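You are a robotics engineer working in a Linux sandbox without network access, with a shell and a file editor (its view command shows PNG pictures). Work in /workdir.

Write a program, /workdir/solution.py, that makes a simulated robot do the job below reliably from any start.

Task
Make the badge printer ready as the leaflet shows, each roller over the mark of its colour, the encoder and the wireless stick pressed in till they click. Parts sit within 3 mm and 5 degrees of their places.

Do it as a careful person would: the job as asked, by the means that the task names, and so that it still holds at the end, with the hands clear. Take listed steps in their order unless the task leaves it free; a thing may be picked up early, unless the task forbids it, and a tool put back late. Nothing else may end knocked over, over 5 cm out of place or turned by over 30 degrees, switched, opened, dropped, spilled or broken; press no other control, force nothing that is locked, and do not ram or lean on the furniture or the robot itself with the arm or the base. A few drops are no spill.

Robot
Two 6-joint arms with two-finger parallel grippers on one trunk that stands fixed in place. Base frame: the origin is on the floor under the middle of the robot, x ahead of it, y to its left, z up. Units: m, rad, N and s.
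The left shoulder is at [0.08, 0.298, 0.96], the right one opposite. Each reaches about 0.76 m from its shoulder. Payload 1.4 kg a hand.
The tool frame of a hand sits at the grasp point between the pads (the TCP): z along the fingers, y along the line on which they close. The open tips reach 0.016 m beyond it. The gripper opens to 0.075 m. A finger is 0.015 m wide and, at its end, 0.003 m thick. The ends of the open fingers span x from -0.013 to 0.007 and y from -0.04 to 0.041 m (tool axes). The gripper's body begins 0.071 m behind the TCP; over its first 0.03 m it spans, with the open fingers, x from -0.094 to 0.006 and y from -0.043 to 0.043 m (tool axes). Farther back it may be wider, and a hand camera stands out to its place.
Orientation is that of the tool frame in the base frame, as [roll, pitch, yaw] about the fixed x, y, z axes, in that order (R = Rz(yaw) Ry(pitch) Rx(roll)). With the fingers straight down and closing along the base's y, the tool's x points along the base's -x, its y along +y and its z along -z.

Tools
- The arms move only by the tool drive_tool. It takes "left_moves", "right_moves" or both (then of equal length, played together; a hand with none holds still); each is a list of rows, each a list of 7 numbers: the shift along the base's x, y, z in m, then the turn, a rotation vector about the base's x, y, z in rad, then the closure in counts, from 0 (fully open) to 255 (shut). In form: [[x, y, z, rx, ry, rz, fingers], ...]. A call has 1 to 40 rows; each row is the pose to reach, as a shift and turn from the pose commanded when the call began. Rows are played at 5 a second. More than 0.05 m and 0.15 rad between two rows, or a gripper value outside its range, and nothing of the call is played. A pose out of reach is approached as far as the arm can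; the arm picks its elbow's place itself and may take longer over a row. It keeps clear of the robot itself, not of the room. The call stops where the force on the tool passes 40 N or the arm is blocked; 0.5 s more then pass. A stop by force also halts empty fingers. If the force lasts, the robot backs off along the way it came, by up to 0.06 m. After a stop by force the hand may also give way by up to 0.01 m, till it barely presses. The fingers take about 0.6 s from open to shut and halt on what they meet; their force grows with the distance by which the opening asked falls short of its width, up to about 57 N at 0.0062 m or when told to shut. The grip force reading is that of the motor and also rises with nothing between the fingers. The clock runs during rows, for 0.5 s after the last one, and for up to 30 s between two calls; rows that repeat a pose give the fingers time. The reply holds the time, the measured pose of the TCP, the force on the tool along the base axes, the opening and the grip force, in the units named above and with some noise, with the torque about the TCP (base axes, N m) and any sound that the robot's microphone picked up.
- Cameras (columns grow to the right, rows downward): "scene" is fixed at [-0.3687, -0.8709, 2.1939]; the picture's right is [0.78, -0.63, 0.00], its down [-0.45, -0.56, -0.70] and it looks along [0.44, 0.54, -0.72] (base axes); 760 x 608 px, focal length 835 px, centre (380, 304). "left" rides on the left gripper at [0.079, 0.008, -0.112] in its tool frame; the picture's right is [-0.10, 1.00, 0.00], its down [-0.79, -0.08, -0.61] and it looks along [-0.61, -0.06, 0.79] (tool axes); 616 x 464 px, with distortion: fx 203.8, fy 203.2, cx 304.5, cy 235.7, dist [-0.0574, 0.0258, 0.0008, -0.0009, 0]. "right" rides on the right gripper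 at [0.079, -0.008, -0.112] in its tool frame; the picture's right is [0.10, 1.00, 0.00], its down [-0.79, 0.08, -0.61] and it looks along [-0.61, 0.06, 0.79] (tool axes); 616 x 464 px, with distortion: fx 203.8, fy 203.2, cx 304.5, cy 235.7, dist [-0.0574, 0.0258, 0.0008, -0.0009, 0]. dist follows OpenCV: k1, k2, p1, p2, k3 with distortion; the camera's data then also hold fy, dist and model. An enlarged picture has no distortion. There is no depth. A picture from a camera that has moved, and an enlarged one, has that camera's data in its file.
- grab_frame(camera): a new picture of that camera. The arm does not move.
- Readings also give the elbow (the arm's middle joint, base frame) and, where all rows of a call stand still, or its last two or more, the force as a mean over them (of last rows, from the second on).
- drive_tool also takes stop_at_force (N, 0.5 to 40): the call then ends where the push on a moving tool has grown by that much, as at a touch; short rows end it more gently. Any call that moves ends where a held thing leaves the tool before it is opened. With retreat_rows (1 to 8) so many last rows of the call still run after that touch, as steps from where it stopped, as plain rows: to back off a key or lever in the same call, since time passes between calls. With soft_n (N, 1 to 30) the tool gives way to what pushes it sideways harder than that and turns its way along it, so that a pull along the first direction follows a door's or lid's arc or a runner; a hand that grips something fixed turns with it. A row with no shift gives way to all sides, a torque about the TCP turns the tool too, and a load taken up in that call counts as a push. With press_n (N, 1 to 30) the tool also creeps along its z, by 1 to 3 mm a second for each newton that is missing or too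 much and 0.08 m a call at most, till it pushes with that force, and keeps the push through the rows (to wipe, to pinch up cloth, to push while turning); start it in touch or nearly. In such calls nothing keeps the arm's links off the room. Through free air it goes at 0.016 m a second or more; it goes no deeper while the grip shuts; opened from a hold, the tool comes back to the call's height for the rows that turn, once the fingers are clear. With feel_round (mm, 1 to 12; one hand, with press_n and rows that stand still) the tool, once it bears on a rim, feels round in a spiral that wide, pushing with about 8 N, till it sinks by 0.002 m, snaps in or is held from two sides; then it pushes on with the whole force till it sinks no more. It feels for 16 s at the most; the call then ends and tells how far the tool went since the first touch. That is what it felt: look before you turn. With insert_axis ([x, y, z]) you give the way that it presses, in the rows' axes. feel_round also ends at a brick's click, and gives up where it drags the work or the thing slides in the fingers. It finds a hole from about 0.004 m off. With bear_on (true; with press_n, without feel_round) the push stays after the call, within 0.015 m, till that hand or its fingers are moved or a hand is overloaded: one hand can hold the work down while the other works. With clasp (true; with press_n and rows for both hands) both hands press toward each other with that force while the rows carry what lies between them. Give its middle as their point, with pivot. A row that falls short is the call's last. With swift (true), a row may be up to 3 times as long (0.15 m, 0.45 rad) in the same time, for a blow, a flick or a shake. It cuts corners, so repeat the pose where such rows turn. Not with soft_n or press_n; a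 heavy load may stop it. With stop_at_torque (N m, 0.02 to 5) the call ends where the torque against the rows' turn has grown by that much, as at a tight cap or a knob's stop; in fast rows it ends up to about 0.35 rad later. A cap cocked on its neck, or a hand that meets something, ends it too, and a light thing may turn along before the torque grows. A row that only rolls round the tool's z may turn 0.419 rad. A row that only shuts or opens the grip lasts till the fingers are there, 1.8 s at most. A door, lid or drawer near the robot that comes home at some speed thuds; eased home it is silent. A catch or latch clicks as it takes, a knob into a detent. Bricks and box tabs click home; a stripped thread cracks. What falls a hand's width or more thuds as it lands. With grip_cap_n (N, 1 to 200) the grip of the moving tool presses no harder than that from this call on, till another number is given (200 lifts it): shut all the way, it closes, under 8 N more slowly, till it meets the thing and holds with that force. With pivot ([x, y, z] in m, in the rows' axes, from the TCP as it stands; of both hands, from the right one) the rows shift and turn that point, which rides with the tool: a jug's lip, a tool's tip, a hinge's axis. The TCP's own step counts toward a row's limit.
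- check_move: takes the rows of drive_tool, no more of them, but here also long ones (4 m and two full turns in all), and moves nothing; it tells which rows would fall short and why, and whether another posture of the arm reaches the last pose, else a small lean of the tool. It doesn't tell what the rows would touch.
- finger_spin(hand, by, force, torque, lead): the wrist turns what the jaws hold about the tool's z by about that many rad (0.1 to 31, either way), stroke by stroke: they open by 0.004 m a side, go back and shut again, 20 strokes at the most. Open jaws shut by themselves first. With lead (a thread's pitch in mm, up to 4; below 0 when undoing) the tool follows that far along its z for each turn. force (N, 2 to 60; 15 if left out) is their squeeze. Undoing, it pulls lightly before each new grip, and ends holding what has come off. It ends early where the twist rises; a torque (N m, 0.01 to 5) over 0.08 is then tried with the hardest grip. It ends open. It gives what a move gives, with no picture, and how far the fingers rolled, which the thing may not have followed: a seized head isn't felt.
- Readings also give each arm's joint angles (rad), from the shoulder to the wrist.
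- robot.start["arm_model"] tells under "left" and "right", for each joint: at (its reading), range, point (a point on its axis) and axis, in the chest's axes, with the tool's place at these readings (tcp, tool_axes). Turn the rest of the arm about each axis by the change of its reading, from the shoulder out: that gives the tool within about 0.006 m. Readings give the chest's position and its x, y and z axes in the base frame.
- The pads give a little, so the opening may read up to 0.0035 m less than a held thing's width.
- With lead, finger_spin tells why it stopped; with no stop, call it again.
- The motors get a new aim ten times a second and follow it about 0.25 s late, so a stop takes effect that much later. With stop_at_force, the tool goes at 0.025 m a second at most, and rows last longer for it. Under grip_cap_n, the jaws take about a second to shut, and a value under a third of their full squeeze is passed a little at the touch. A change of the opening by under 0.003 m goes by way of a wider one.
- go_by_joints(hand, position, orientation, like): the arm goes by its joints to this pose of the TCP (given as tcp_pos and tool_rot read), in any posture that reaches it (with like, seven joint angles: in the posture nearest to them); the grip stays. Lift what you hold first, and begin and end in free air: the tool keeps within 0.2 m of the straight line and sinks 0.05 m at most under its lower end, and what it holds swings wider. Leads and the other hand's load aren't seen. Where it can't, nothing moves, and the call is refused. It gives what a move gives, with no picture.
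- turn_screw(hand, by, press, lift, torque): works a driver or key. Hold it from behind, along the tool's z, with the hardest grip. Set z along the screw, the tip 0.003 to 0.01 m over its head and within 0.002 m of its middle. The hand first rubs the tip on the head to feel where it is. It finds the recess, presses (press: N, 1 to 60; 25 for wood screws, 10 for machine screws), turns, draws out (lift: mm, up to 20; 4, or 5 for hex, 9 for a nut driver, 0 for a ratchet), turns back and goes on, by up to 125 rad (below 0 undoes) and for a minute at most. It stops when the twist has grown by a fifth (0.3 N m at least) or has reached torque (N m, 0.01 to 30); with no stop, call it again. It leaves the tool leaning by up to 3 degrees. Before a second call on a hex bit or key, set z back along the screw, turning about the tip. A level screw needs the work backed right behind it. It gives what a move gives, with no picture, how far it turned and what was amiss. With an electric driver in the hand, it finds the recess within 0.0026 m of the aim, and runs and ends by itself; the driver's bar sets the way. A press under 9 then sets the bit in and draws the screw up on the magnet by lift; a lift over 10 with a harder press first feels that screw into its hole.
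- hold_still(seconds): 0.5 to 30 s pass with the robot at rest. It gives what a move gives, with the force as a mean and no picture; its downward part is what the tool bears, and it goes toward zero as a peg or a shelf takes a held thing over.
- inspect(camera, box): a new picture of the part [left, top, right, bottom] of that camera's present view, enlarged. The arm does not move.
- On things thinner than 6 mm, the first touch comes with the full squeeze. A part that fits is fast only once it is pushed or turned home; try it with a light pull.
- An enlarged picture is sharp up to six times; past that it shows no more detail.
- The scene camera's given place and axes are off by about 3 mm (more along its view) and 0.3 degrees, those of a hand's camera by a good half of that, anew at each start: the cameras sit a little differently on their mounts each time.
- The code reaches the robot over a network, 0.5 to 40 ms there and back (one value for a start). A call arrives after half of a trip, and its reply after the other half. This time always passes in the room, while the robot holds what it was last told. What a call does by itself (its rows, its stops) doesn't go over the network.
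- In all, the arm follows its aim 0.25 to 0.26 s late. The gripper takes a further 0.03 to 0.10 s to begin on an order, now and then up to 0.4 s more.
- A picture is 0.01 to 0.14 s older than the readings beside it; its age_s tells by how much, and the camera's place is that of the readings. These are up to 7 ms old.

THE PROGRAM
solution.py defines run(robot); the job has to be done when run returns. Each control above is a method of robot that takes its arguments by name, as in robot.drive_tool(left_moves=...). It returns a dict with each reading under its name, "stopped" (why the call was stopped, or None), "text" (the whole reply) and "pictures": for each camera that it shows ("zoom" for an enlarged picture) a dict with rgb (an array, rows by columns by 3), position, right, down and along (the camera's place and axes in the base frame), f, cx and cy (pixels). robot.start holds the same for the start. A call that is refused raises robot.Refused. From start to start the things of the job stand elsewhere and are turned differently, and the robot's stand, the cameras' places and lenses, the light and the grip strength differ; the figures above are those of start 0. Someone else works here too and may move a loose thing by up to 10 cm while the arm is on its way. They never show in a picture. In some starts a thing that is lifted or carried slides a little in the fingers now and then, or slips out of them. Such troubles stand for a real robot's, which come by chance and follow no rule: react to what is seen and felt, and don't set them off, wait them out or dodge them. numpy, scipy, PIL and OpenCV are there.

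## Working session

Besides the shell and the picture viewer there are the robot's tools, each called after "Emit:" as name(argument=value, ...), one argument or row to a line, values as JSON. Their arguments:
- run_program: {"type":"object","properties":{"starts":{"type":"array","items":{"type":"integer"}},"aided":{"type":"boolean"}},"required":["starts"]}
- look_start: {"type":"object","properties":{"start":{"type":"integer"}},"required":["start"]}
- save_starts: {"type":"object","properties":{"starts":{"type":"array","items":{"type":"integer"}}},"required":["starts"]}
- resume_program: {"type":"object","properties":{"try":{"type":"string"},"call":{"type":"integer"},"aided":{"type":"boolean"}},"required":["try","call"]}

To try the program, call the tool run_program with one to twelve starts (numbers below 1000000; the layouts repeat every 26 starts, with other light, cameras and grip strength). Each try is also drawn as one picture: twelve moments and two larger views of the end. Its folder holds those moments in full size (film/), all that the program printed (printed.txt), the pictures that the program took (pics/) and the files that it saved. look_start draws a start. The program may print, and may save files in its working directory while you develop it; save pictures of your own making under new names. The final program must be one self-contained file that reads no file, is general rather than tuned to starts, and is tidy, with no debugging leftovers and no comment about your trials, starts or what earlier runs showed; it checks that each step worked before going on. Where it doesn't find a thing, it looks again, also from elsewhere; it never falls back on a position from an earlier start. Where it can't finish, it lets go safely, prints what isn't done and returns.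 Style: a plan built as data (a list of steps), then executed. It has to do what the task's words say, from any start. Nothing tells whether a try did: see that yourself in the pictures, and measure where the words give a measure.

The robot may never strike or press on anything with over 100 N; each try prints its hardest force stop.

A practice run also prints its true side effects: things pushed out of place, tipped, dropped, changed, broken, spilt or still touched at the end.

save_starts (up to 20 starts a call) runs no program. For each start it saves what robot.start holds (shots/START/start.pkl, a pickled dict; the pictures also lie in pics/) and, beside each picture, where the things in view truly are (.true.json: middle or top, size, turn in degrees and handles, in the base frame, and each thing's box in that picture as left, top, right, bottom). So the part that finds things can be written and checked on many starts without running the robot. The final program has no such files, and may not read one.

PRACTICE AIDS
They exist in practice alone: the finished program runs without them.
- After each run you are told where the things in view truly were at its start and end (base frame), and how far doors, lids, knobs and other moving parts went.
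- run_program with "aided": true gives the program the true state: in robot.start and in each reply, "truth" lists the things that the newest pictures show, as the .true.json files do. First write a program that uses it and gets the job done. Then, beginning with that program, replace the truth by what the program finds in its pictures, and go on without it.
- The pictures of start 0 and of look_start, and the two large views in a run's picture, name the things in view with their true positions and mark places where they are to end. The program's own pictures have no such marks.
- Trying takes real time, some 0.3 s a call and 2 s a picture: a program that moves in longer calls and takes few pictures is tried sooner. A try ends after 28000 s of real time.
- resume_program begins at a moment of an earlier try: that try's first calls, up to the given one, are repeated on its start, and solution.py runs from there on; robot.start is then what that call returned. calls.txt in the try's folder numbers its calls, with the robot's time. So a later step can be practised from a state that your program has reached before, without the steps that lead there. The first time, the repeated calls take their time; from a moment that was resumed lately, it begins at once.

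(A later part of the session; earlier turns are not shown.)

```bash
cd /workdir/runs; grep -a -E "PLAN|RELEASE|SAY|DONE|SHOVE|!!" 043_start90/log.txt | sed -n '/PLAN card stack/,/DONE card weight/p' | cut -c1-200; grep -a "^FOUND" 043_start90/log.txt | tr ',' '\n' | grep -a -E "stack"; echo; sed -n '/PLAN wireless/,$p' 043_start83/log.txt | grep -a -v "    pic" | tail -22 | cut -c1-200; echo;  grep -a -E "PLAN|RELEASE|SAY|DONE|SHOVE|!!" 043_start58/log.txt | grep -a -E "hopper |hopper:" | cut -c1-200; echo; grep -a -E "PLAN|RELEASE|SAY|DONE|SHOVE|!!" 043_start54/log.txt | sed -n '/PLAN ribbon/,/DONE hood/p' | cut -c1-200
```

```text
PLAN card stack right cost6.8 w54 gap 72 tilt30d q[ 20  23 120  12  18  34] -> tilt60u q[-15  55  86  65 -56  62] to [409.0 -205.2 783.0] STAND c172 83.9s
RELEASE cost0.7 gap62 dropNone at[409.0 -205.2 0.0] wanted [409.0 -205.2 0.0]
PLAN card stack right cost2.9 w54 gap 72 tilt15u q[ -2  35  98  49 -14  89] -> tilt75d q[  6  64  41  57 -73 -68] to [581.0 -103.8 837.5]  c189 3.6s
RELEASE cost2.5 gap62 drop0.036000000000000004 at[581.0 -103.8 179.6] wanted [581.0 -103.8 179.6]
   !! ['heard: thud', 'stopped in row 11 (right hand): the held thing left the tool; the commanded pose is now the measured one']
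SAY card stack: it slipped out of the fingers
PLAN card stack right cost4.8 w20 gap 38 tilt34d q[ 19  31  85  39 -23 -68] -> tilt90d q[ 37  63  96 -66  68  94] to [580.6 -104.6 825.8]  c216 112.9s
SAY card stack: the fingers missed it
PLAN card stack right cost5.0 w20 gap 38 tilt26d q[ 21  34  75  52 -17 -66] -> tilt85d q[ 36  55 103 -57  62  99] to [580.8 -104.8 832.2]  c237 121.1s
SAY card stack: the fingers missed it
PLAN card stack right cost5.2 w20 gap 38 tilt25d q[ 23  35  69  58 -16 -64] -> tilt85d q[ 36  56 106 -64  61  98] to [581.3 -104.8 832.4]  c261 89.4s
SAY card stack: it is not where it was
PLAN card stack right cost5.8 w20 gap 38 tilt11d q[ 27  43  55  73  -3 -60] -> tilt85d q[ 34  56 108 -67  25 -84] to [581.4 -104.7 826.5]  c277 89.1s
SAY card stack: it has been moved
PLAN card stack right cost6.3 w54 gap 62 tilt35u q[  33   47   92   31   34 -107] -> tilt35u q[  4  67  25  86 -34  95] to [581.5 -104.6 844.5]  c281 80.5s
SAY card stack: the fingers missed it
PLAN card stack right cost5.8 w20 gap 38 tilt9d q[ 29  45  53  75   2 -59] -> tilt85d q[ 36  57 105 -65  32 -83] to [581.6 -104.7 826.6]  c308 86.5s
SAY card stack: it has been moved
PLAN card stack right cost6.8 w54 gap 72 tilt0u q[ 7 62 45 72  1 51] -> tilt0d q[ 6 45 79 56  1 75] to [457.7 -209.8 740.0]  c312 63.8s
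RELEASE cost0.0 gap62 dropNone at[457.7 -209.8 22.5] wanted [457.7 -209.8 22.5]
PLAN card stack right cost5.6 w54 gap 72 tilt40u q[ -4  70  49  83 -34  57] -> tilt40u q[  7  70  23  82 -39 100] to [580.9 -105.7 844.8]  c331 69.5s
RELEASE cost5.2 gap62 drop0.042 at[580.9 -105.6 -0.3] wanted [580.9 -105.7 -0.3]
DONE card stack True [-0.7 -0.3 -0.2 0.0 -0.0 0.1] t1035
PLAN card weight right cost4.4 w31 gap 48 skew-19/0 tilt55d q[  4  71  44  14 -22 -15] -> tilt55d q[26 37 87  4 21 17] to [580.8 -105.6 828.8]  c364 1.0s
RELEASE cost1.9 gap38 drop0.012 at[580.9 -105.6 -0.3] wanted [580.8 -105.6 -0.3]
DONE card weight True [-0.0 0.0 0.0 0.0 -0.0 -0.0] t1091
 card stack [514.5 -115.7 0.1]
 card stack [510.1 -117.2 -8.4]
 card stack [509.9 -116.3 -14.6]
 card stack [486.4 -116.0 -17.6]
 card stack [487.8 -117.6 -9.9]

  l p28 dq[38.4 15.3 -38.5 24.3 2.8 -169.4] miss[0.9 -2.0 3.8 -2.6 2.1 1.2] mm[-3.4 0.7 1.3] gap8.0 t856 c392 REL[-2.3 -1.1 35.0 -2.1 -1.1 -0.3]
  l p8 dq[-0.1 2.9 -0.4 -1.4 -0.5 -0.1] miss[0.3 -1.3 2.0 -2.2 0.9 0.4] mm[1.8 0.2 2.0] gap8.0 t859 c394 REL[2.8 -0.4 17.1 -0.9 -1.5 -0.1]
  l p5 dq[0.0 0.3 0.0 0.0 -0.7 -0.4] miss[0.1 -0.6 1.9 -0.8 1.1 0.2] mm[-4.9 -2.2 -2.6] gap8.0 t861 c396 REL[-3.2 -2.9 12.6 -1.2 -0.7 0.0]
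  l p5 dq[0.0 -0.4 0.0 -0.9 -0.8 0.0] miss[0.1 -1.9 2.1 -1.8 0.8 0.2] mm[0.6 -1.7 6.5] gap8.0 t862 c397 REL[3.6 -2.2 21.7 -1.1 -3.7 -0.1]
  l p5 dq[0.0 0.8 0.0 0.0 -0.7 -0.4] miss[0.1 -0.7 2.1 -0.8 0.8 0.4] mm[-6.1 -1.7 -2.7] gap8.0 t864 c398 REL[-4.4 -2.3 12.4 -1.4 -2.3 0.1]
  l p5 dq[0.0 -0.5 0.0 -1.0 -0.8 -0.8] miss[0.1 -1.1 1.6 -1.4 0.7 -0.0] mm[-0.1 -1.0 2.5] gap8.0 t866 c400 REL[2.7 -1.4 17.7 -1.1 -4.7 0.9]
  l p5 dq[0.0 0.3 0.0 0.0 -0.4 -0.3] miss[0.1 -0.3 1.6 -1.1 0.3 0.0] mm[-3.6 -0.6 -4.9] gap8.0 t868 c401 REL[-1.5 -0.9 10.2 -1.0 -4.1 1.2]
  l p5 dq[0.0 -0.7 0.0 0.0 -0.2 -2.3] miss[0.1 -1.1 2.1 -1.6 0.1 0.3] mm[-2.5 0.0 -0.4] gap8.0 t870 c402 REL[-0.1 0.0 15.0 -1.0 -5.2 3.4]
  l p5 dq[0.0 2.4 -4.4 3.2 0.0 1.9] miss[0.1 -0.6 2.1 -1.5 0.4 0.9] mm[-4.0 -0.2 -4.0] gap8.0 t873 c404 REL[-1.7 -0.9 11.2 -1.2 -4.1 0.5]
  l p5 dq[0.0 1.5 -3.6 2.7 -0.2 0.0] miss[0.1 -0.4 1.7 -1.0 0.2 0.2] mm[-3.9 -0.1 -4.0] gap8.0 t876 c405 REL[-1.8 -0.3 11.1 -1.3 -3.2 0.5]
  l p5 dq[0.0 -0.5 0.0 -0.5 0.0 -0.5] miss[0.1 -1.4 2.4 -2.0 0.2 0.3] mm[-2.0 0.0 0.5] gap8.0 t878 c406 REL[1.0 -0.2 15.6 -1.4 -5.1 0.7]
  l p5 dq[0.0 0.0 0.0 0.0 -0.3 -1.4] miss[0.1 0.1 1.1 -0.6 0.4 0.1] mm[-3.5 -0.7 -5.3] gap8.0 t880 c408 REL[-1.3 -0.9 10.3 -1.7 -4.5 1.8]
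  l p5 dq[0.0 1.6 -4.1 3.2 -0.2 0.9] miss[0.0 -0.6 2.3 -1.7 0.2 0.8] mm[-4.2 -0.6 -5.0] gap8.0 t883 c409 REL[-2.0 -0.7 10.1 -1.7 -3.9 0.1]
  l p5 dq[0.0 -0.6 0.0 0.0 -0.2 -3.2] miss[0.1 -1.2 1.7 -1.0 -0.1 0.2] mm[-2.6 0.5 1.5] gap8.0 t885 c410 REL[-0.2 0.6 16.4 -1.5 -4.8 3.2]
  l p4 dq[0.0 1.5 0.0 0.0 0.0 0.0] miss[0.2 -1.3 1.0 -0.7 0.9 -0.1] mm[0.3 -1.0 6.9] gap8.0 t888 c412 REL[-3.1 -1.5 11.7 -2.3 -4.3 3.4]
   !! ['heard: snap']
  l p8 push17 dq[0.0 0.1 0.2 -0.4 0.0 0.0] miss[0.5 -0.4 2.5 -3.1 1.4 0.1] mm[0.2 -0.2 -6.1] gap8.0 t891 c413 REL[-2.3 -2.5 3.8 -3.7 -5.3 3.7]
  fingers 17.0 -> 17.0
  l p8 dq[-0.0 -2.5 -5.1 7.6 -0.0 -0.0] miss[0.3 -1.1 2.4 -1.2 0.2 0.1] mm[-5.4 1.3 -2.1] gap17.0 t895 c415 
DONE wireless stick True [-0.0 0.0 0.0 -0.0 -0.0 -0.0] t895
SAY The printer is ready.
  l p28 dq[45.4 -39.4 37.7 -5.0 -9.2 90.8] miss[0.8 0.1 0.9 1.0 -0.8 0.9] mm[-10.9 -2.1 -4.1] gap17.0 t901 c417 

PLAN hopper right cost4.2 w60 gap 75 tilt60d q[  5  78  29  18 -24 -13] -> tilt60d q[ 26  59  49  37 -52 -44] to [529.5 104.3 798.0]  c146 6.1s
DONE hopper False [2.4 -4.1 6.3 -5.4 -3.7 2.8] t396
SAY hopper: it does not sit right
PLAN hopper left cost1.1 w2 gap 19 tilt32d q[-32  47  55  52 -20 -30] -> tilt35d q[-31  41  68  38 -16 -28] to [530.8 105.8 798.1]  c202 1.4s
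DONE hopper True [-0.5 0.2 -0.1 0.0 0.0 -0.0] t442
PLAN hopper lid left cost0.2 w10 gap 27 tilt20u q[-37  57  62  73  16 -48] -> tilt20u q[ -12   50   50   75   21 -104] to [529.9 104.3 844.8]  c301 0.6s
DONE hopper lid True [-0.5 -0.2 -0.2 -0.0 0.0 -0.1] t680

PLAN ribbon cassette left cost3.0 w29 gap 47 tilt35d q[ 24  32 108  11  20  40] -> tilt35d q[-27  49  52  46 -16 -16] to [574.6 22.9 829.4]  c137 1.6s
SAY ribbon cassette: it is not where it was
PLAN ribbon cassette left cost3.4 w29 gap 47 tilt30d q[ 20  23 121  11  17  42] -> tilt30d q[-26  55  40  57 -14 -17] to [574.8 22.4 829.9]  c152 3.5s
RELEASE cost2.4 gap38 drop0.003 at[574.9 22.6 179.6] wanted [574.8 22.4 179.6]
DONE ribbon cassette True [-0.1 0.4 -0.3 -0.0 0.0 0.2] t353
PLAN hood left cost3.5 w14 gap 32 tilt70d q[  8  55  78 -24   7   9] -> tilt70d q[-14  60  43  44  65  61] to [574.9 22.7 799.9]  c173 2.0s
RELEASE cost2.3 gap22 drop0.0 at[574.8 22.6 -0.4] wanted [574.9 22.7 -0.4]
   !! ['heard: thud', 'stopped in row 13 (left hand): the held thing left the tool; the commanded pose is now the measured one']
SAY hood: it slipped out of the fingers
PLAN hood left cost3.4 w14 gap 32 tilt70d q[  8  60  66 -17   8  10] -> tilt70d q[-14  59  44  43  64  61] to [574.2 22.4 800.2]  c197 2.3s
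RELEASE cost2.2 gap22 drop0.0 at[574.2 22.4 -0.4] wanted [574.2 22.4 -0.4]
   !! ['heard: thud', 'stopped in row 13 (left hand): the held thing left the tool; the commanded pose is now the measured one']
SAY hood: it slipped out of the fingers
PLAN hood left cost3.4 w14 gap 32 tilt70d q[ 10  64  58 -11  18  14] -> tilt70d q[-14  59  44  43  64  61] to [574.8 22.4 800.5]  c222 1.2s
RELEASE cost2.1 gap22 drop0.0 at[574.7 22.4 -0.3] wanted [574.8 22.4 -0.3]
DONE hood True [0.0 0.1 -0.0 -0.0 0.0 -0.2] t527
```

View /workdir/runs/043_start90/film.png

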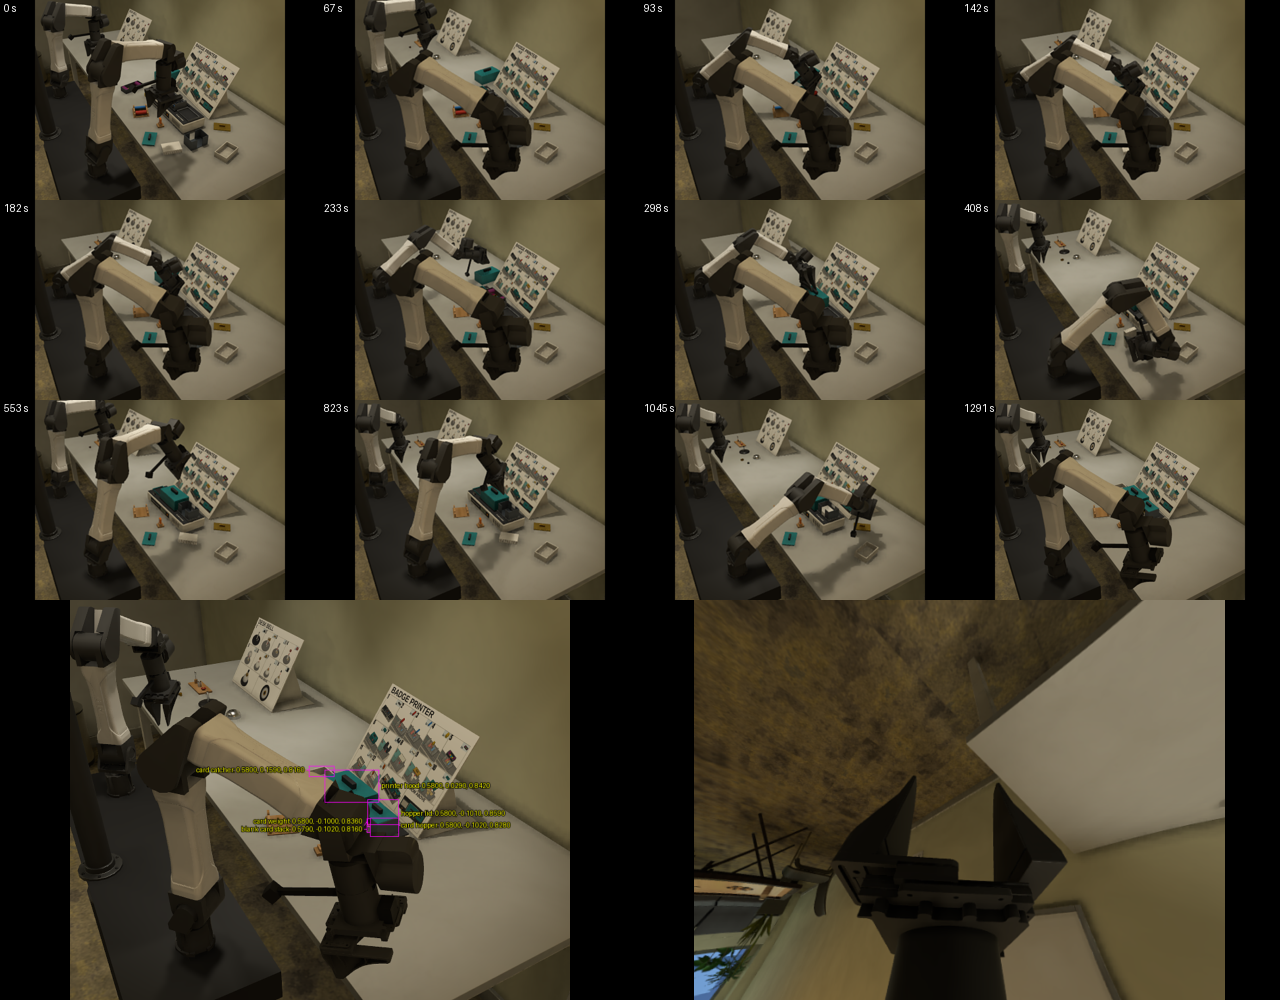

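```bash
cd /workdir; ls; ls dev; wc -l dev/src/*.py; cat dev/mk.sh; ls runs | tail -15
```

```text
dev
pics
runs
shots
solution.py
start0
aided.py
bundle.py
col.py
devlog.py
e1.py
e2.py
e3.py
e4.py
e5.py
ed.py
exp1.py
exp10.py
exp11.py
exp12.py
exp2.py
exp3.py
exp4.py
exp5.py
exp6.py
exp7.py
exp8.py
exp9.py
fake.py
fr.py
h_job_old.py
kin0.py
kin1.py
lay.py
layouts.json
layouts_bak.json
leaflets.json
lib.py
m1.png
m2.png
mk.sh
mkres.sh
models_p.py
models_q.py
mont.py
o1.txt
o2.txt
ov.png
ov.py
ov0.png
ov1.png
ov12.png
ov16.png
ov4.png
ov8.png
ov_012_start2.png
ov_015_start0.png
ov_015_start5.png
ov_015_start9.png
p1.py
p2.py
p3.py
p4.py
rv.py
rv2.py
sh11.png
sh15.png
sh19.png
sh7.png
sh8.png
sim.py
src
src_bak1
src_bak10
src_bak11
src_bak2
src_bak3
src_bak4
src_bak5
src_bak6
src_bak7
src_bak8
src_bak9
t1.py
t10.py
t11.py
t12.py
t13.py
t14.py
t15.py
t16.py
t17.py
t18.py
t19.py
t2.pkl
t2.py
t20.py
t21.py
t22.pkl
t22.py
t23.py
t24.py
t25.py
t26.py
t27.py
t28.py
t29.py
t3.pkl
t3.py
t30.py
t31.py
t32.py
t33.py
t34.py
t35.py
t36.py
t37.py
t38.py
t39.py
t4.py
t40.py
t41.py
t42.py
t43.py
t44.py
t45.py
t46.py
t47.py
t48.py
t49.py
t5.py
t50.py
t51.py
t52.py
t53.py
t54.py
t55.py
t56.py
t57.py
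t58.py
t59.py
t6.py
t60.py
t61.py
t62.py
t63.py
t64.py
t65.py
t66.py
t67.py
t68.py
t7.py
t70.py
t71.pkl
t71.py
t72.py
t73.py
t74.py
t75.py
t76.py
t77.py
t78.py
t79.py
t8.py
t80.py
t81.py
t82.py
t83.py
t84.py
t85.py
t9.py
top.py
tri.py
   268 dev/src/a_geom.py
   119 dev/src/b_arm.py
   216 dev/src/c_vision.py
   210 dev/src/d_things.py
   345 dev/src/e_motion.py
   264 dev/src/f_plan.py
   150 dev/src/f_shove.py
   272 dev/src/g_find.py
   423 dev/src/h_job.py
  2267 total
#!/bin/bash
# usage: mk.sh extra.py...
cd /workdir/dev
python - "$@" <<'P'
import sys,glob,json
s=''.join(open(f).read() for f in sorted(glob.glob('src/*.py')))
for f in sys.argv[1:]:
    if f=='aided.py':
        L={int(k):{n:[*e['centre'][:2],e['yaw']] for n,e in v.items()} for k,v in json.load(open('layouts.json')).items()}
        L[4].update({'badge printer':[.58,.13,-90],'stick stand':L[4]['wireless stick']}); L[8]['badge printer']=[.53,.18,-90]
        s+='\nLAY='+repr(L)+'\n'
    s+='\n'+open(f).read()
open('../solution.py','w').write(s); compile(s,'s','exec')
P
040_start171
040_start219
040_start97
041_start171
042_start171
043_start52
043_start53
043_start54
043_start55
043_start58
043_start62
043_start65
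043_start83
043_start87
043_start90
```

```bash
cd /workdir/dev; cat src/a_geom.py src/b_arm.py
```

```text
"""Makes the badge printer ready: fits its eleven parts in the order of the leaflet.

The things are found by fitting their shapes to the edges in the hand cameras' pictures, and the same pictures
keep correcting the arms' errors. Each part is taken to its seat with a planned grasp, by way of the table where
one grasp will not do, lined up by sight and checked when it is in. PLAN, at the end, lists the steps.
"""

from contextlib import suppress
from copy import copy
from functools import lru_cache
from heapq import heappop, heappush
from itertools import islice, product, takewhile

import cv2
import numpy as np
from numpy.linalg import inv, norm

MM = 1e-3
DEG = np.pi / 180
UP = np.array([0.0, 0.0, 1.0])
TABLE = 0.74


# ---------------------------------------------------------------- rigid motions

def turn(vector):
    """Rotation matrix of a rotation vector."""
    return cv2.Rodrigues(np.asarray(vector, float))[0]


def unturn(rotation):
    """Rotation vector of a rotation matrix."""
    m = rotation[:3, :3]
    axis = 0.5 * np.array([m[2, 1] - m[1, 2], m[0, 2] - m[2, 0], m[1, 0] - m[0, 1]])
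    sine, cosine = norm(axis), 0.5 * (np.trace(m) - 1)
    if cosine < -0.99:
        return cv2.Rodrigues(np.ascontiguousarray(m))[0].ravel()
    return axis * (np.arctan2(sine, cosine) / sine if sine > 1e-12 else 1.0)


def frame(place=(0, 0, 0), rotation=None):
    pose = np.eye(4)
    pose[:3, 3] = place
    if rotation is not None:
        pose[:3, :3] = rotation
    return pose


def flat(x, y, z, yaw=0.0):
    """Pose of something that stands level."""
    return frame((x, y, z), turn((0, 0, yaw)))


def nudge(step):
    """Pose of a six-vector: a shift, then a rotation vector."""
    return frame(step[:3], turn(step[3:]))


def offset(a, b):
    """The six-vector that leads from pose a to pose b, in the axes of a."""
    d = inv(a) @ b
    return np.r_[d[:3, 3], unturn(d)]


def adjoint(pose):
    """Carries six-vectors from the axes of a pose to those of its parent."""
    r, (x, y, z) = pose[:3, :3], pose[:3, 3]
    a = np.zeros((6, 6))
    a[:3, :3] = a[3:, 3:] = r
    a[:3, 3:] = np.array([[0, -z, y], [z, 0, -x], [-y, x, 0]]) @ r
    return a


def carry(pose, points):
    return np.asarray(points) @ pose[:3, :3].T + pose[:3, 3]


def carry_each(poses, points):
    return points @ poses[..., :3, :3].swapaxes(-1, -2) + poses[..., None, :3, 3]


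def shifted(pose, shift):
    return frame(pose[:3, 3] + shift, pose[:3, :3])


def heading(pose):
    return np.arctan2(pose[1, 0], pose[0, 0])


def unit(v):
    return v / np.maximum(norm(v, axis=-1, keepdims=True), 1e-12)


def spread(mm, degrees):
    """Covariance of a six-vector from standard deviations."""
    return np.diag(np.r_[np.ones(3) * mm * MM, np.ones(3) * degrees * DEG] ** 2)


# ---------------------------------------------------------------- shapes

# Colours relative to the table top; None where the colour is not known.
PAINTS = {
    "table": (1.0, 1.0, 1.0), "deck": (0.34, 0.34, 0.37), "black": (0.2, 0.2, 0.21),
    "grey": (0.62, 0.64, 0.7), "slate": (0.38, 0.42, 0.48), "beige": (1.2, 1.18, 1.13),
    "white": (1.3, 1.3, 1.3), "teal": (0.24, 0.8, 0.85), "red": (1.08, 0.3, 0.27),
    "blue": (0.3, 0.68, 1.28), "yellow": (1.35, 1.12, 0.3), "gold": (1.0, 0.78, 0.25),
    "orange": (1.3, 0.65, 0.15), "wood": (0.98, 0.72, 0.48), "purple": (0.8, 0.27, 0.65),
    "cyan": (0.2, 0.85, 1.15), "pink": (1.0, 0.2, 0.55), "olive": (0.62, 0.7, 0.56),
    "steel": None,
}
PAINT_NAMES = list(PAINTS)
PAINT_RGB = np.array([c or (np.nan,) * 3 for c in PAINTS.values()])


class Solid:
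    """A convex outline (mm) drawn out along one of the axes; it may taper to a second outline."""

    def __init__(self, outline, axis, span, paint, fillet=0.0, smooth=False, taper=None):
        count = len(outline)
        across = [k for k in range(3) if k != axis]
        low, high = np.zeros((2, count, 3))
        low[:, across], high[:, across] = outline, outline if taper is None else taper
        low[:, axis], high[:, axis] = min(span), max(span)
        low, high = low * MM, high * MM
        walls = unit(np.cross(np.roll(low, -1, 0) - low, high - low))
        walls *= np.sign(np.sum(walls * (low - low.mean(0)), 1))[:, None]
        cap = np.tile(np.eye(3)[axis], (count, 1))
        self.corners = np.r_[low, high]
        self.normals = np.r_[walls, -cap[:1], cap[:1]]
        self.levels = np.sum(self.normals * np.r_[low, low[:1], high[:1]], 1)
        self.paint, self.fillet = PAINT_NAMES.index(paint), fillet * MM
        none = np.zeros((count, 1))
        self.edges = np.r_[np.c_[low, high, walls, np.roll(walls, 1, 0), none + smooth],
                           np.c_[low, np.roll(low, -1, 0), walls, -cap, none],
                           np.c_[high, np.roll(high, -1, 0), walls, cap, none]]

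    def moved(self, pose):
        solid, r, e = copy(self), pose[:3, :3].T, self.edges
        solid.corners, solid.normals = carry(pose, self.corners), self.normals @ r
        solid.levels = self.levels + solid.normals @ pose[:3, 3]
        solid.edges = np.c_[carry(pose, e[:, :3]), carry(pose, e[:, 3:6]), e[:, 6:9] @ r, e[:, 9:12] @ r, e[:, 12:]]
        return solid


def span(extent):
    return (-extent, extent) if np.isscalar(extent) else extent


def box(x, y, z, paint, **more):
    """A box; each extent is a half width or a pair of bounds."""
    (x0, x1), (y0, y1) = span(x), span(y)
    return Solid([(x0, y0), (x1, y0), (x1, y1), (x0, y1)], 2, span(z), paint, **more)


def rod(axis, centre, radius, extent, paint, sides=20):
    angles = (np.arange(sides) + 0.5) * 2 * np.pi / sides
    outline = np.c_[np.cos(angles), np.sin(angles)] * radius * 1.006 + centre
    return Solid(outline, axis, span(extent), paint, smooth=True)


def both(extent):
    return [extent, (-extent[1], -extent[0])]


def lip(inner, width, z, bevel, side, centre=0.0):
    """Outline of a wall that is bevelled on its inner side."""
    points = [(inner, z[0]), (inner + width, z[0]), (inner + width, z[1]),
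              (inner + bevel[0], z[1]), (inner, z[1] - bevel[1])]
    return [(centre + side * u, v) for u, v in points]


def rim(x, y, half_x, half_y, width, z, bevel, paint):
    """Four bevelled walls round an opening."""
    along_x = (x - half_x - width, x + half_x + width)
    along_y = (y - half_y - width, y + half_y + width)
    return ([Solid(lip(half_x, width, z, bevel, s, x), 1, along_y, paint) for s in (1, -1)]
            + [Solid(lip(half_y, width, z, bevel, s, y), 0, along_x, paint) for s in (1, -1)])


class Shape:
    """A rigid union of convex solids."""

    def __init__(self, solids):
        self.solids = solids
        self.normals = np.concatenate([s.normals for s in solids]).astype(np.float32)
        self.levels = np.concatenate([s.levels for s in solids]).astype(np.float32)
        sizes = [len(s.levels) for s in solids]
        self.first = np.cumsum([0] + sizes[:-1])
        self.owner = np.repeat(np.arange(len(solids)), sizes)
        self.paints = np.array([s.paint for s in solids])
        self.corners = np.concatenate([s.corners for s in solids])
        self.low, self.high = self.corners.min(0), self.corners.max(0)
        self.middle = (self.low + self.high) / 2
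        self.radius = norm(self.high - self.low) / 2
        pieces = []
        for solid in solids:
            for edge in solid.edges:
                a, b = edge[:3], edge[3:6]
                length = norm(b - a)
                if length < 0.4 * MM + 2 * solid.fillet:
                    continue
                trim = solid.fillet / length
                cuts = np.linspace(trim, 1 - trim, int(length / 0.02) + 2)[:, None]
                ends = a + cuts * (b - a)
                pieces += [np.r_[p, q, edge[6:], solid.fillet] for p, q in zip(ends, ends[1:])]
        self.edges = np.array(pieces)

    def cast(self, eye, rays):
        """Distance, face normal and paint where unit rays from the eye first meet the shape."""
        distance = np.full(len(rays), np.inf)
        normal, paint = np.zeros((len(rays), 3)), np.zeros(len(rays), int)
        towards = self.middle - eye
        near = np.flatnonzero(towards @ towards - (rays @ towards) ** 2 < self.radius ** 2)
        if len(near):
            slope = self.normals @ rays[near].T.astype(np.float32)
            slope[np.abs(slope) < 1e-9] = 1e-9
            reach = (self.levels - self.normals @ eye).astype(np.float32)[:, None] / slope
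            entries = np.where(slope < 0, reach, -np.inf)
            enter = np.maximum.reduceat(entries, self.first)
            leave = np.minimum.reduceat(np.where(slope > 0, reach, np.inf), self.first)
            enter[(enter > leave) | (enter < 0)] = np.inf
            solid, nearest = enter.argmin(0), enter.min(0)
            face = np.where(self.owner[:, None] == solid, entries, -np.inf).argmax(0)
            distance[near], normal[near], paint[near] = nearest, self.normals[face], self.paints[solid]
        return distance, normal, paint

    def gap(self, points):
        """Lower bound of the distance of points from the shape; negative inside."""
        heights = self.normals @ points.T.astype(np.float32) - self.levels[:, None]
        return np.maximum.reduceat(heights, self.first).min(0)

    def skin(self, point, reach):
        """Points on the surface round a point."""
        found = []
        for solid in self.solids:
            low, high = solid.corners.min(0), solid.corners.max(0)
            marks = [np.linspace(a, b, int((b - a) / 0.002) + 2) for a, b in zip(low, high)]
            points = np.stack(np.meshgrid(*marks), -1).reshape(-1, 3)
            found.append(points[norm(points - point, axis=1) < reach])
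        points = np.concatenate(found)
        return points[np.abs(self.gap(points)) < 0.1 * MM].astype(np.float32)


def cast(scene, eye, rays):
    """Like Shape.cast for a list of (shape, pose); a ray that meets nothing shows the table."""
    distance = np.full(len(rays), np.inf)
    normal, paint = np.tile(UP, (len(rays), 1)), np.zeros(len(rays), int)
    for shape, pose in scene:
        r = pose[:3, :3]
        d, n, p = shape.cast((eye - pose[:3, 3]) @ r, rays @ r)
        nearer = d < distance
        distance[nearer], normal[nearer], paint[nearer] = d[nearer], n[nearer] @ r.T, p[nearer]
    return distance, normal, paint


def room(points, radii, wanted, obstacles):
    """For each set of balls, the least share of its wanted room that a ball has (at most 1)."""
    share = np.minimum((points[..., 2] - TABLE - radii) / wanted, 1.0)
    radii, wanted = np.broadcast_to(radii, share.shape), np.broadcast_to(wanted, share.shape)
    low, high = points.reshape(-1, 3).min(0), points.reshape(-1, 3).max(0)
    for shape, pose in obstacles:
        middle = carry(pose, shape.middle)
        if norm(middle - np.clip(middle, low, high)) < shape.radius + 0.08:
            local = carry(inv(pose), points)
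            near = np.all(np.abs(local - shape.middle) < (shape.high - shape.low) / 2 + (radii + wanted)[..., None], -1)
            if near.any():
                share[near] = np.minimum(share[near], (shape.gap(local[near]) - radii[near]) / wanted[near])
    return share.min(-1)


# ---------------------------------------------------------------- the arms

SIDES = {"left": 1, "right": -1}
SHOULDER = np.array([0.06, 0.3, 0.96])
SHOULDER_OFFSET, UPPER_ARM, FOREARM, WRIST = 0.02, 0.264, 0.2523, 0.074
TOOL_OFFSET = np.array([0.044, 0.0, 0.1664])
# Joint angles are counted from the arm that stands straight up, about these axes.
JOINT_AXES = (2, 1, 1, 1, 0, 2)
JOINT_LOW = np.array([-2.58, -1.536, 0.0, -1.295, -1.536, -2.059])
JOINT_HIGH = np.array([2.58, 2.059, 2.814, 1.776, 1.536, 2.059])
FULL_GAP = 0.075
PAD = np.array([0.5, 0.0, 10.5]) * MM


def spin(axis, angles):
    """Poses turned by some angles about one of the axes."""
    i, j = (axis + 1) % 3, (axis + 2) % 3
    poses = np.tile(np.eye(4), np.shape(angles) + (1, 1))
    poses[..., i, i] = poses[..., j, j] = np.cos(angles)
    poses[..., j, i], poses[..., i, j] = np.sin(angles), -np.sin(angles)
    return poses


def links(side, joints):
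    """The frames behind each of the six joints, and that of the tool."""
    steps = (SHOULDER * (1, side, 1), (SHOULDER_OFFSET, 0, 0), (0, 0, UPPER_ARM),
             (0, 0, FOREARM), (0, 0, WRIST), (0, 0, 0))
    pose, frames = np.eye(4), []
    for k, (step, axis) in enumerate(zip(steps, JOINT_AXES)):
        pose = pose @ frame(step) @ spin(axis, joints[..., k])
        frames.append(pose)
    return frames + [pose @ frame(TOOL_OFFSET)]


def twists(frames):
    """The six-vectors by which the joints move the hand, in the axes of the room."""
    return np.array([adjoint(pose)[:, 3 + axis] for pose, axis in zip(frames, JOINT_AXES)]).T


def postures(side, poses):
    """Joint angles for tool poses; out of reach, the elbow is straight."""
    r, place = poses[..., :3, :3], poses[..., :3, 3]
    wrist = place - r @ TOOL_OFFSET - SHOULDER * (1, side, 1)
    swing = np.arctan2(wrist[..., 1], wrist[..., 0])
    outward = np.stack([np.cos(swing), np.sin(swing), 0 * swing], -1)
    across = np.cross(UP, outward)
    lean = np.sum(r[..., 2] * across, -1)
    link = unit(r[..., 2] - lean[..., None] * across)
    hub = wrist - WRIST * link
    out, height = np.sum(hub * outward, -1) - SHOULDER_OFFSET, hub[..., 2]
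    cosine = (out ** 2 + height ** 2 - UPPER_ARM ** 2 - FOREARM ** 2) / (2 * UPPER_ARM * FOREARM)
    bend = np.arccos(np.clip(cosine, -1, 1))
    lift = np.arctan2(out, height) - np.arctan2(FOREARM * np.sin(bend), UPPER_ARM + FOREARM * np.cos(bend))
    pitch = np.arctan2(np.sum(link * outward, -1), link[..., 2]) % (2 * np.pi)
    x0 = np.cross(across, link)
    roll = np.arctan2(np.sum(r[..., 0] * np.cross(r[..., 2], x0), -1), np.sum(r[..., 0] * x0, -1))
    return np.stack([swing, lift, bend, pitch - lift - bend, -np.arcsin(np.clip(lean, -1, 1)), roll], -1)


def strain(joints):
    """The cost of postures near a joint's end or at full stretch; infinite where too near."""
    room = np.minimum(joints - JOINT_LOW, JOINT_HIGH - joints) / DEG
    least, easy = np.array([5, 5, 18, 5, 5, 5]), np.array([15, 15, 48, 15, 15, 15])
    cost = np.clip((easy - room) / (easy - least), 0, None) ** 2 @ (1, 1, 4, 1, 1, 1)
    return np.where(np.all(room > least, -1), cost, np.inf)


def hand_rotation(yaw, tilt, roll=0.0):
    """The tool's axes, with the fingers leaning toward yaw by tilt; unless it is rolled, the camera looks that way."""
    return turn((0, 0, yaw)) @ turn((0, -tilt, 0)) @ np.diag([-1.0, 1.0, -1.0]) @ turn((0, 0, roll))


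def from_angles(angles):
    roll, pitch, yaw = angles
    return turn((0, 0, yaw)) @ turn((0, pitch, 0)) @ turn((roll, 0, 0))


def to_angles(r):
    return [float(np.arctan2(r[2, 1], r[2, 2])), float(-np.arcsin(np.clip(r[2, 0], -1, 1))),
            float(np.arctan2(r[1, 0], r[0, 0]))]


# Cuts through a shut finger, from the root to the tip: z, the bounds in x, the bounds in y (mm).
FINGER = np.array([(-62, -94, 6, 4, 25), (-51, -56, 5.6, 4, 25.2), (-10.5, -29.4, 6.5, 0.9, 7.3), (16, -5.1, 6, 0, 2.9)])
HAND_BODY = Shape([box((-96, 8), 62, (-88, -50), "black"), rod(2, (-44, 0), 30, (-200, -88), "black", 8)])


@lru_cache(maxsize=None)
def fingers(gap_mm):
    """The outer parts of both fingers at an opening."""
    def cut(row, side):
        _, x0, x1, y0, y1 = row
        return [(x, side * (y + gap_mm / 2)) for x, y in ((x0, y0), (x1, y0), (x1, y1), (x0, y1))]
    shape = Shape([Solid(cut(a, side), 2, (a[0], b[0]), "black", taper=cut(b, side))
                   for a, b in zip(FINGER[1:], FINGER[2:]) for side in (1, -1)])
    heights = shape.edges[:, [2, 5]]
    shape.edges = shape.edges[(np.ptp(heights, axis=1) > 0.1 * MM) | (heights[:, 0] > 0.015)]
    return shape


@lru_cache(maxsize=None)
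def hand_balls(gap_mm):
    """Balls that outline the hand: place in the tool's axes, radius, and the room each should have."""
    balls = []
    for z in (16, 13, 10, 7, 4, 1, -2, -5, -8, -11, -19, -28, -39, -51, -57):
        x0, x1, *faces = (np.interp(z, FINGER[:, 0], FINGER[:, k]) for k in range(1, 5))
        for x in np.linspace(x0, x1, 3 + (z < 5) + (z < -15)):
            balls += [(x, side * (y + gap_mm / 2), z, 0, 2.5 + 0.05 * (16 - z)) for y in faces for side in (1, -1)]
    half = max(43, 25 + gap_mm / 2)
    balls += [(x, y, z, 0, 8) for x in np.linspace(-96, 8, 5) for y in np.linspace(-half, half, 5) for z in (-62, -88)]
    balls += [(x, 0, -121, 7, 8) for x in (10, 35, 60)] + [(86, y, -121, 16, 9) for y in (-9, 9)]
    balls += [(-44, 0, -105, 32, 10), (-44, 0, -135, 32, 10), (-44, 0, -166, 42, 12)]
    return np.array(balls) * MM


WRIST_BALLS = np.array([(-55, 0, 74, 31, 12), (-76, 0, 74, 31, 12), (-70, 0, 50, 31, 12)]) * MM
FOREARM_BALLS = np.array([(0, 0, FOREARM * share, 0.036, 0.015) for share in (0.4, 0.6, 0.8, 1)])
```

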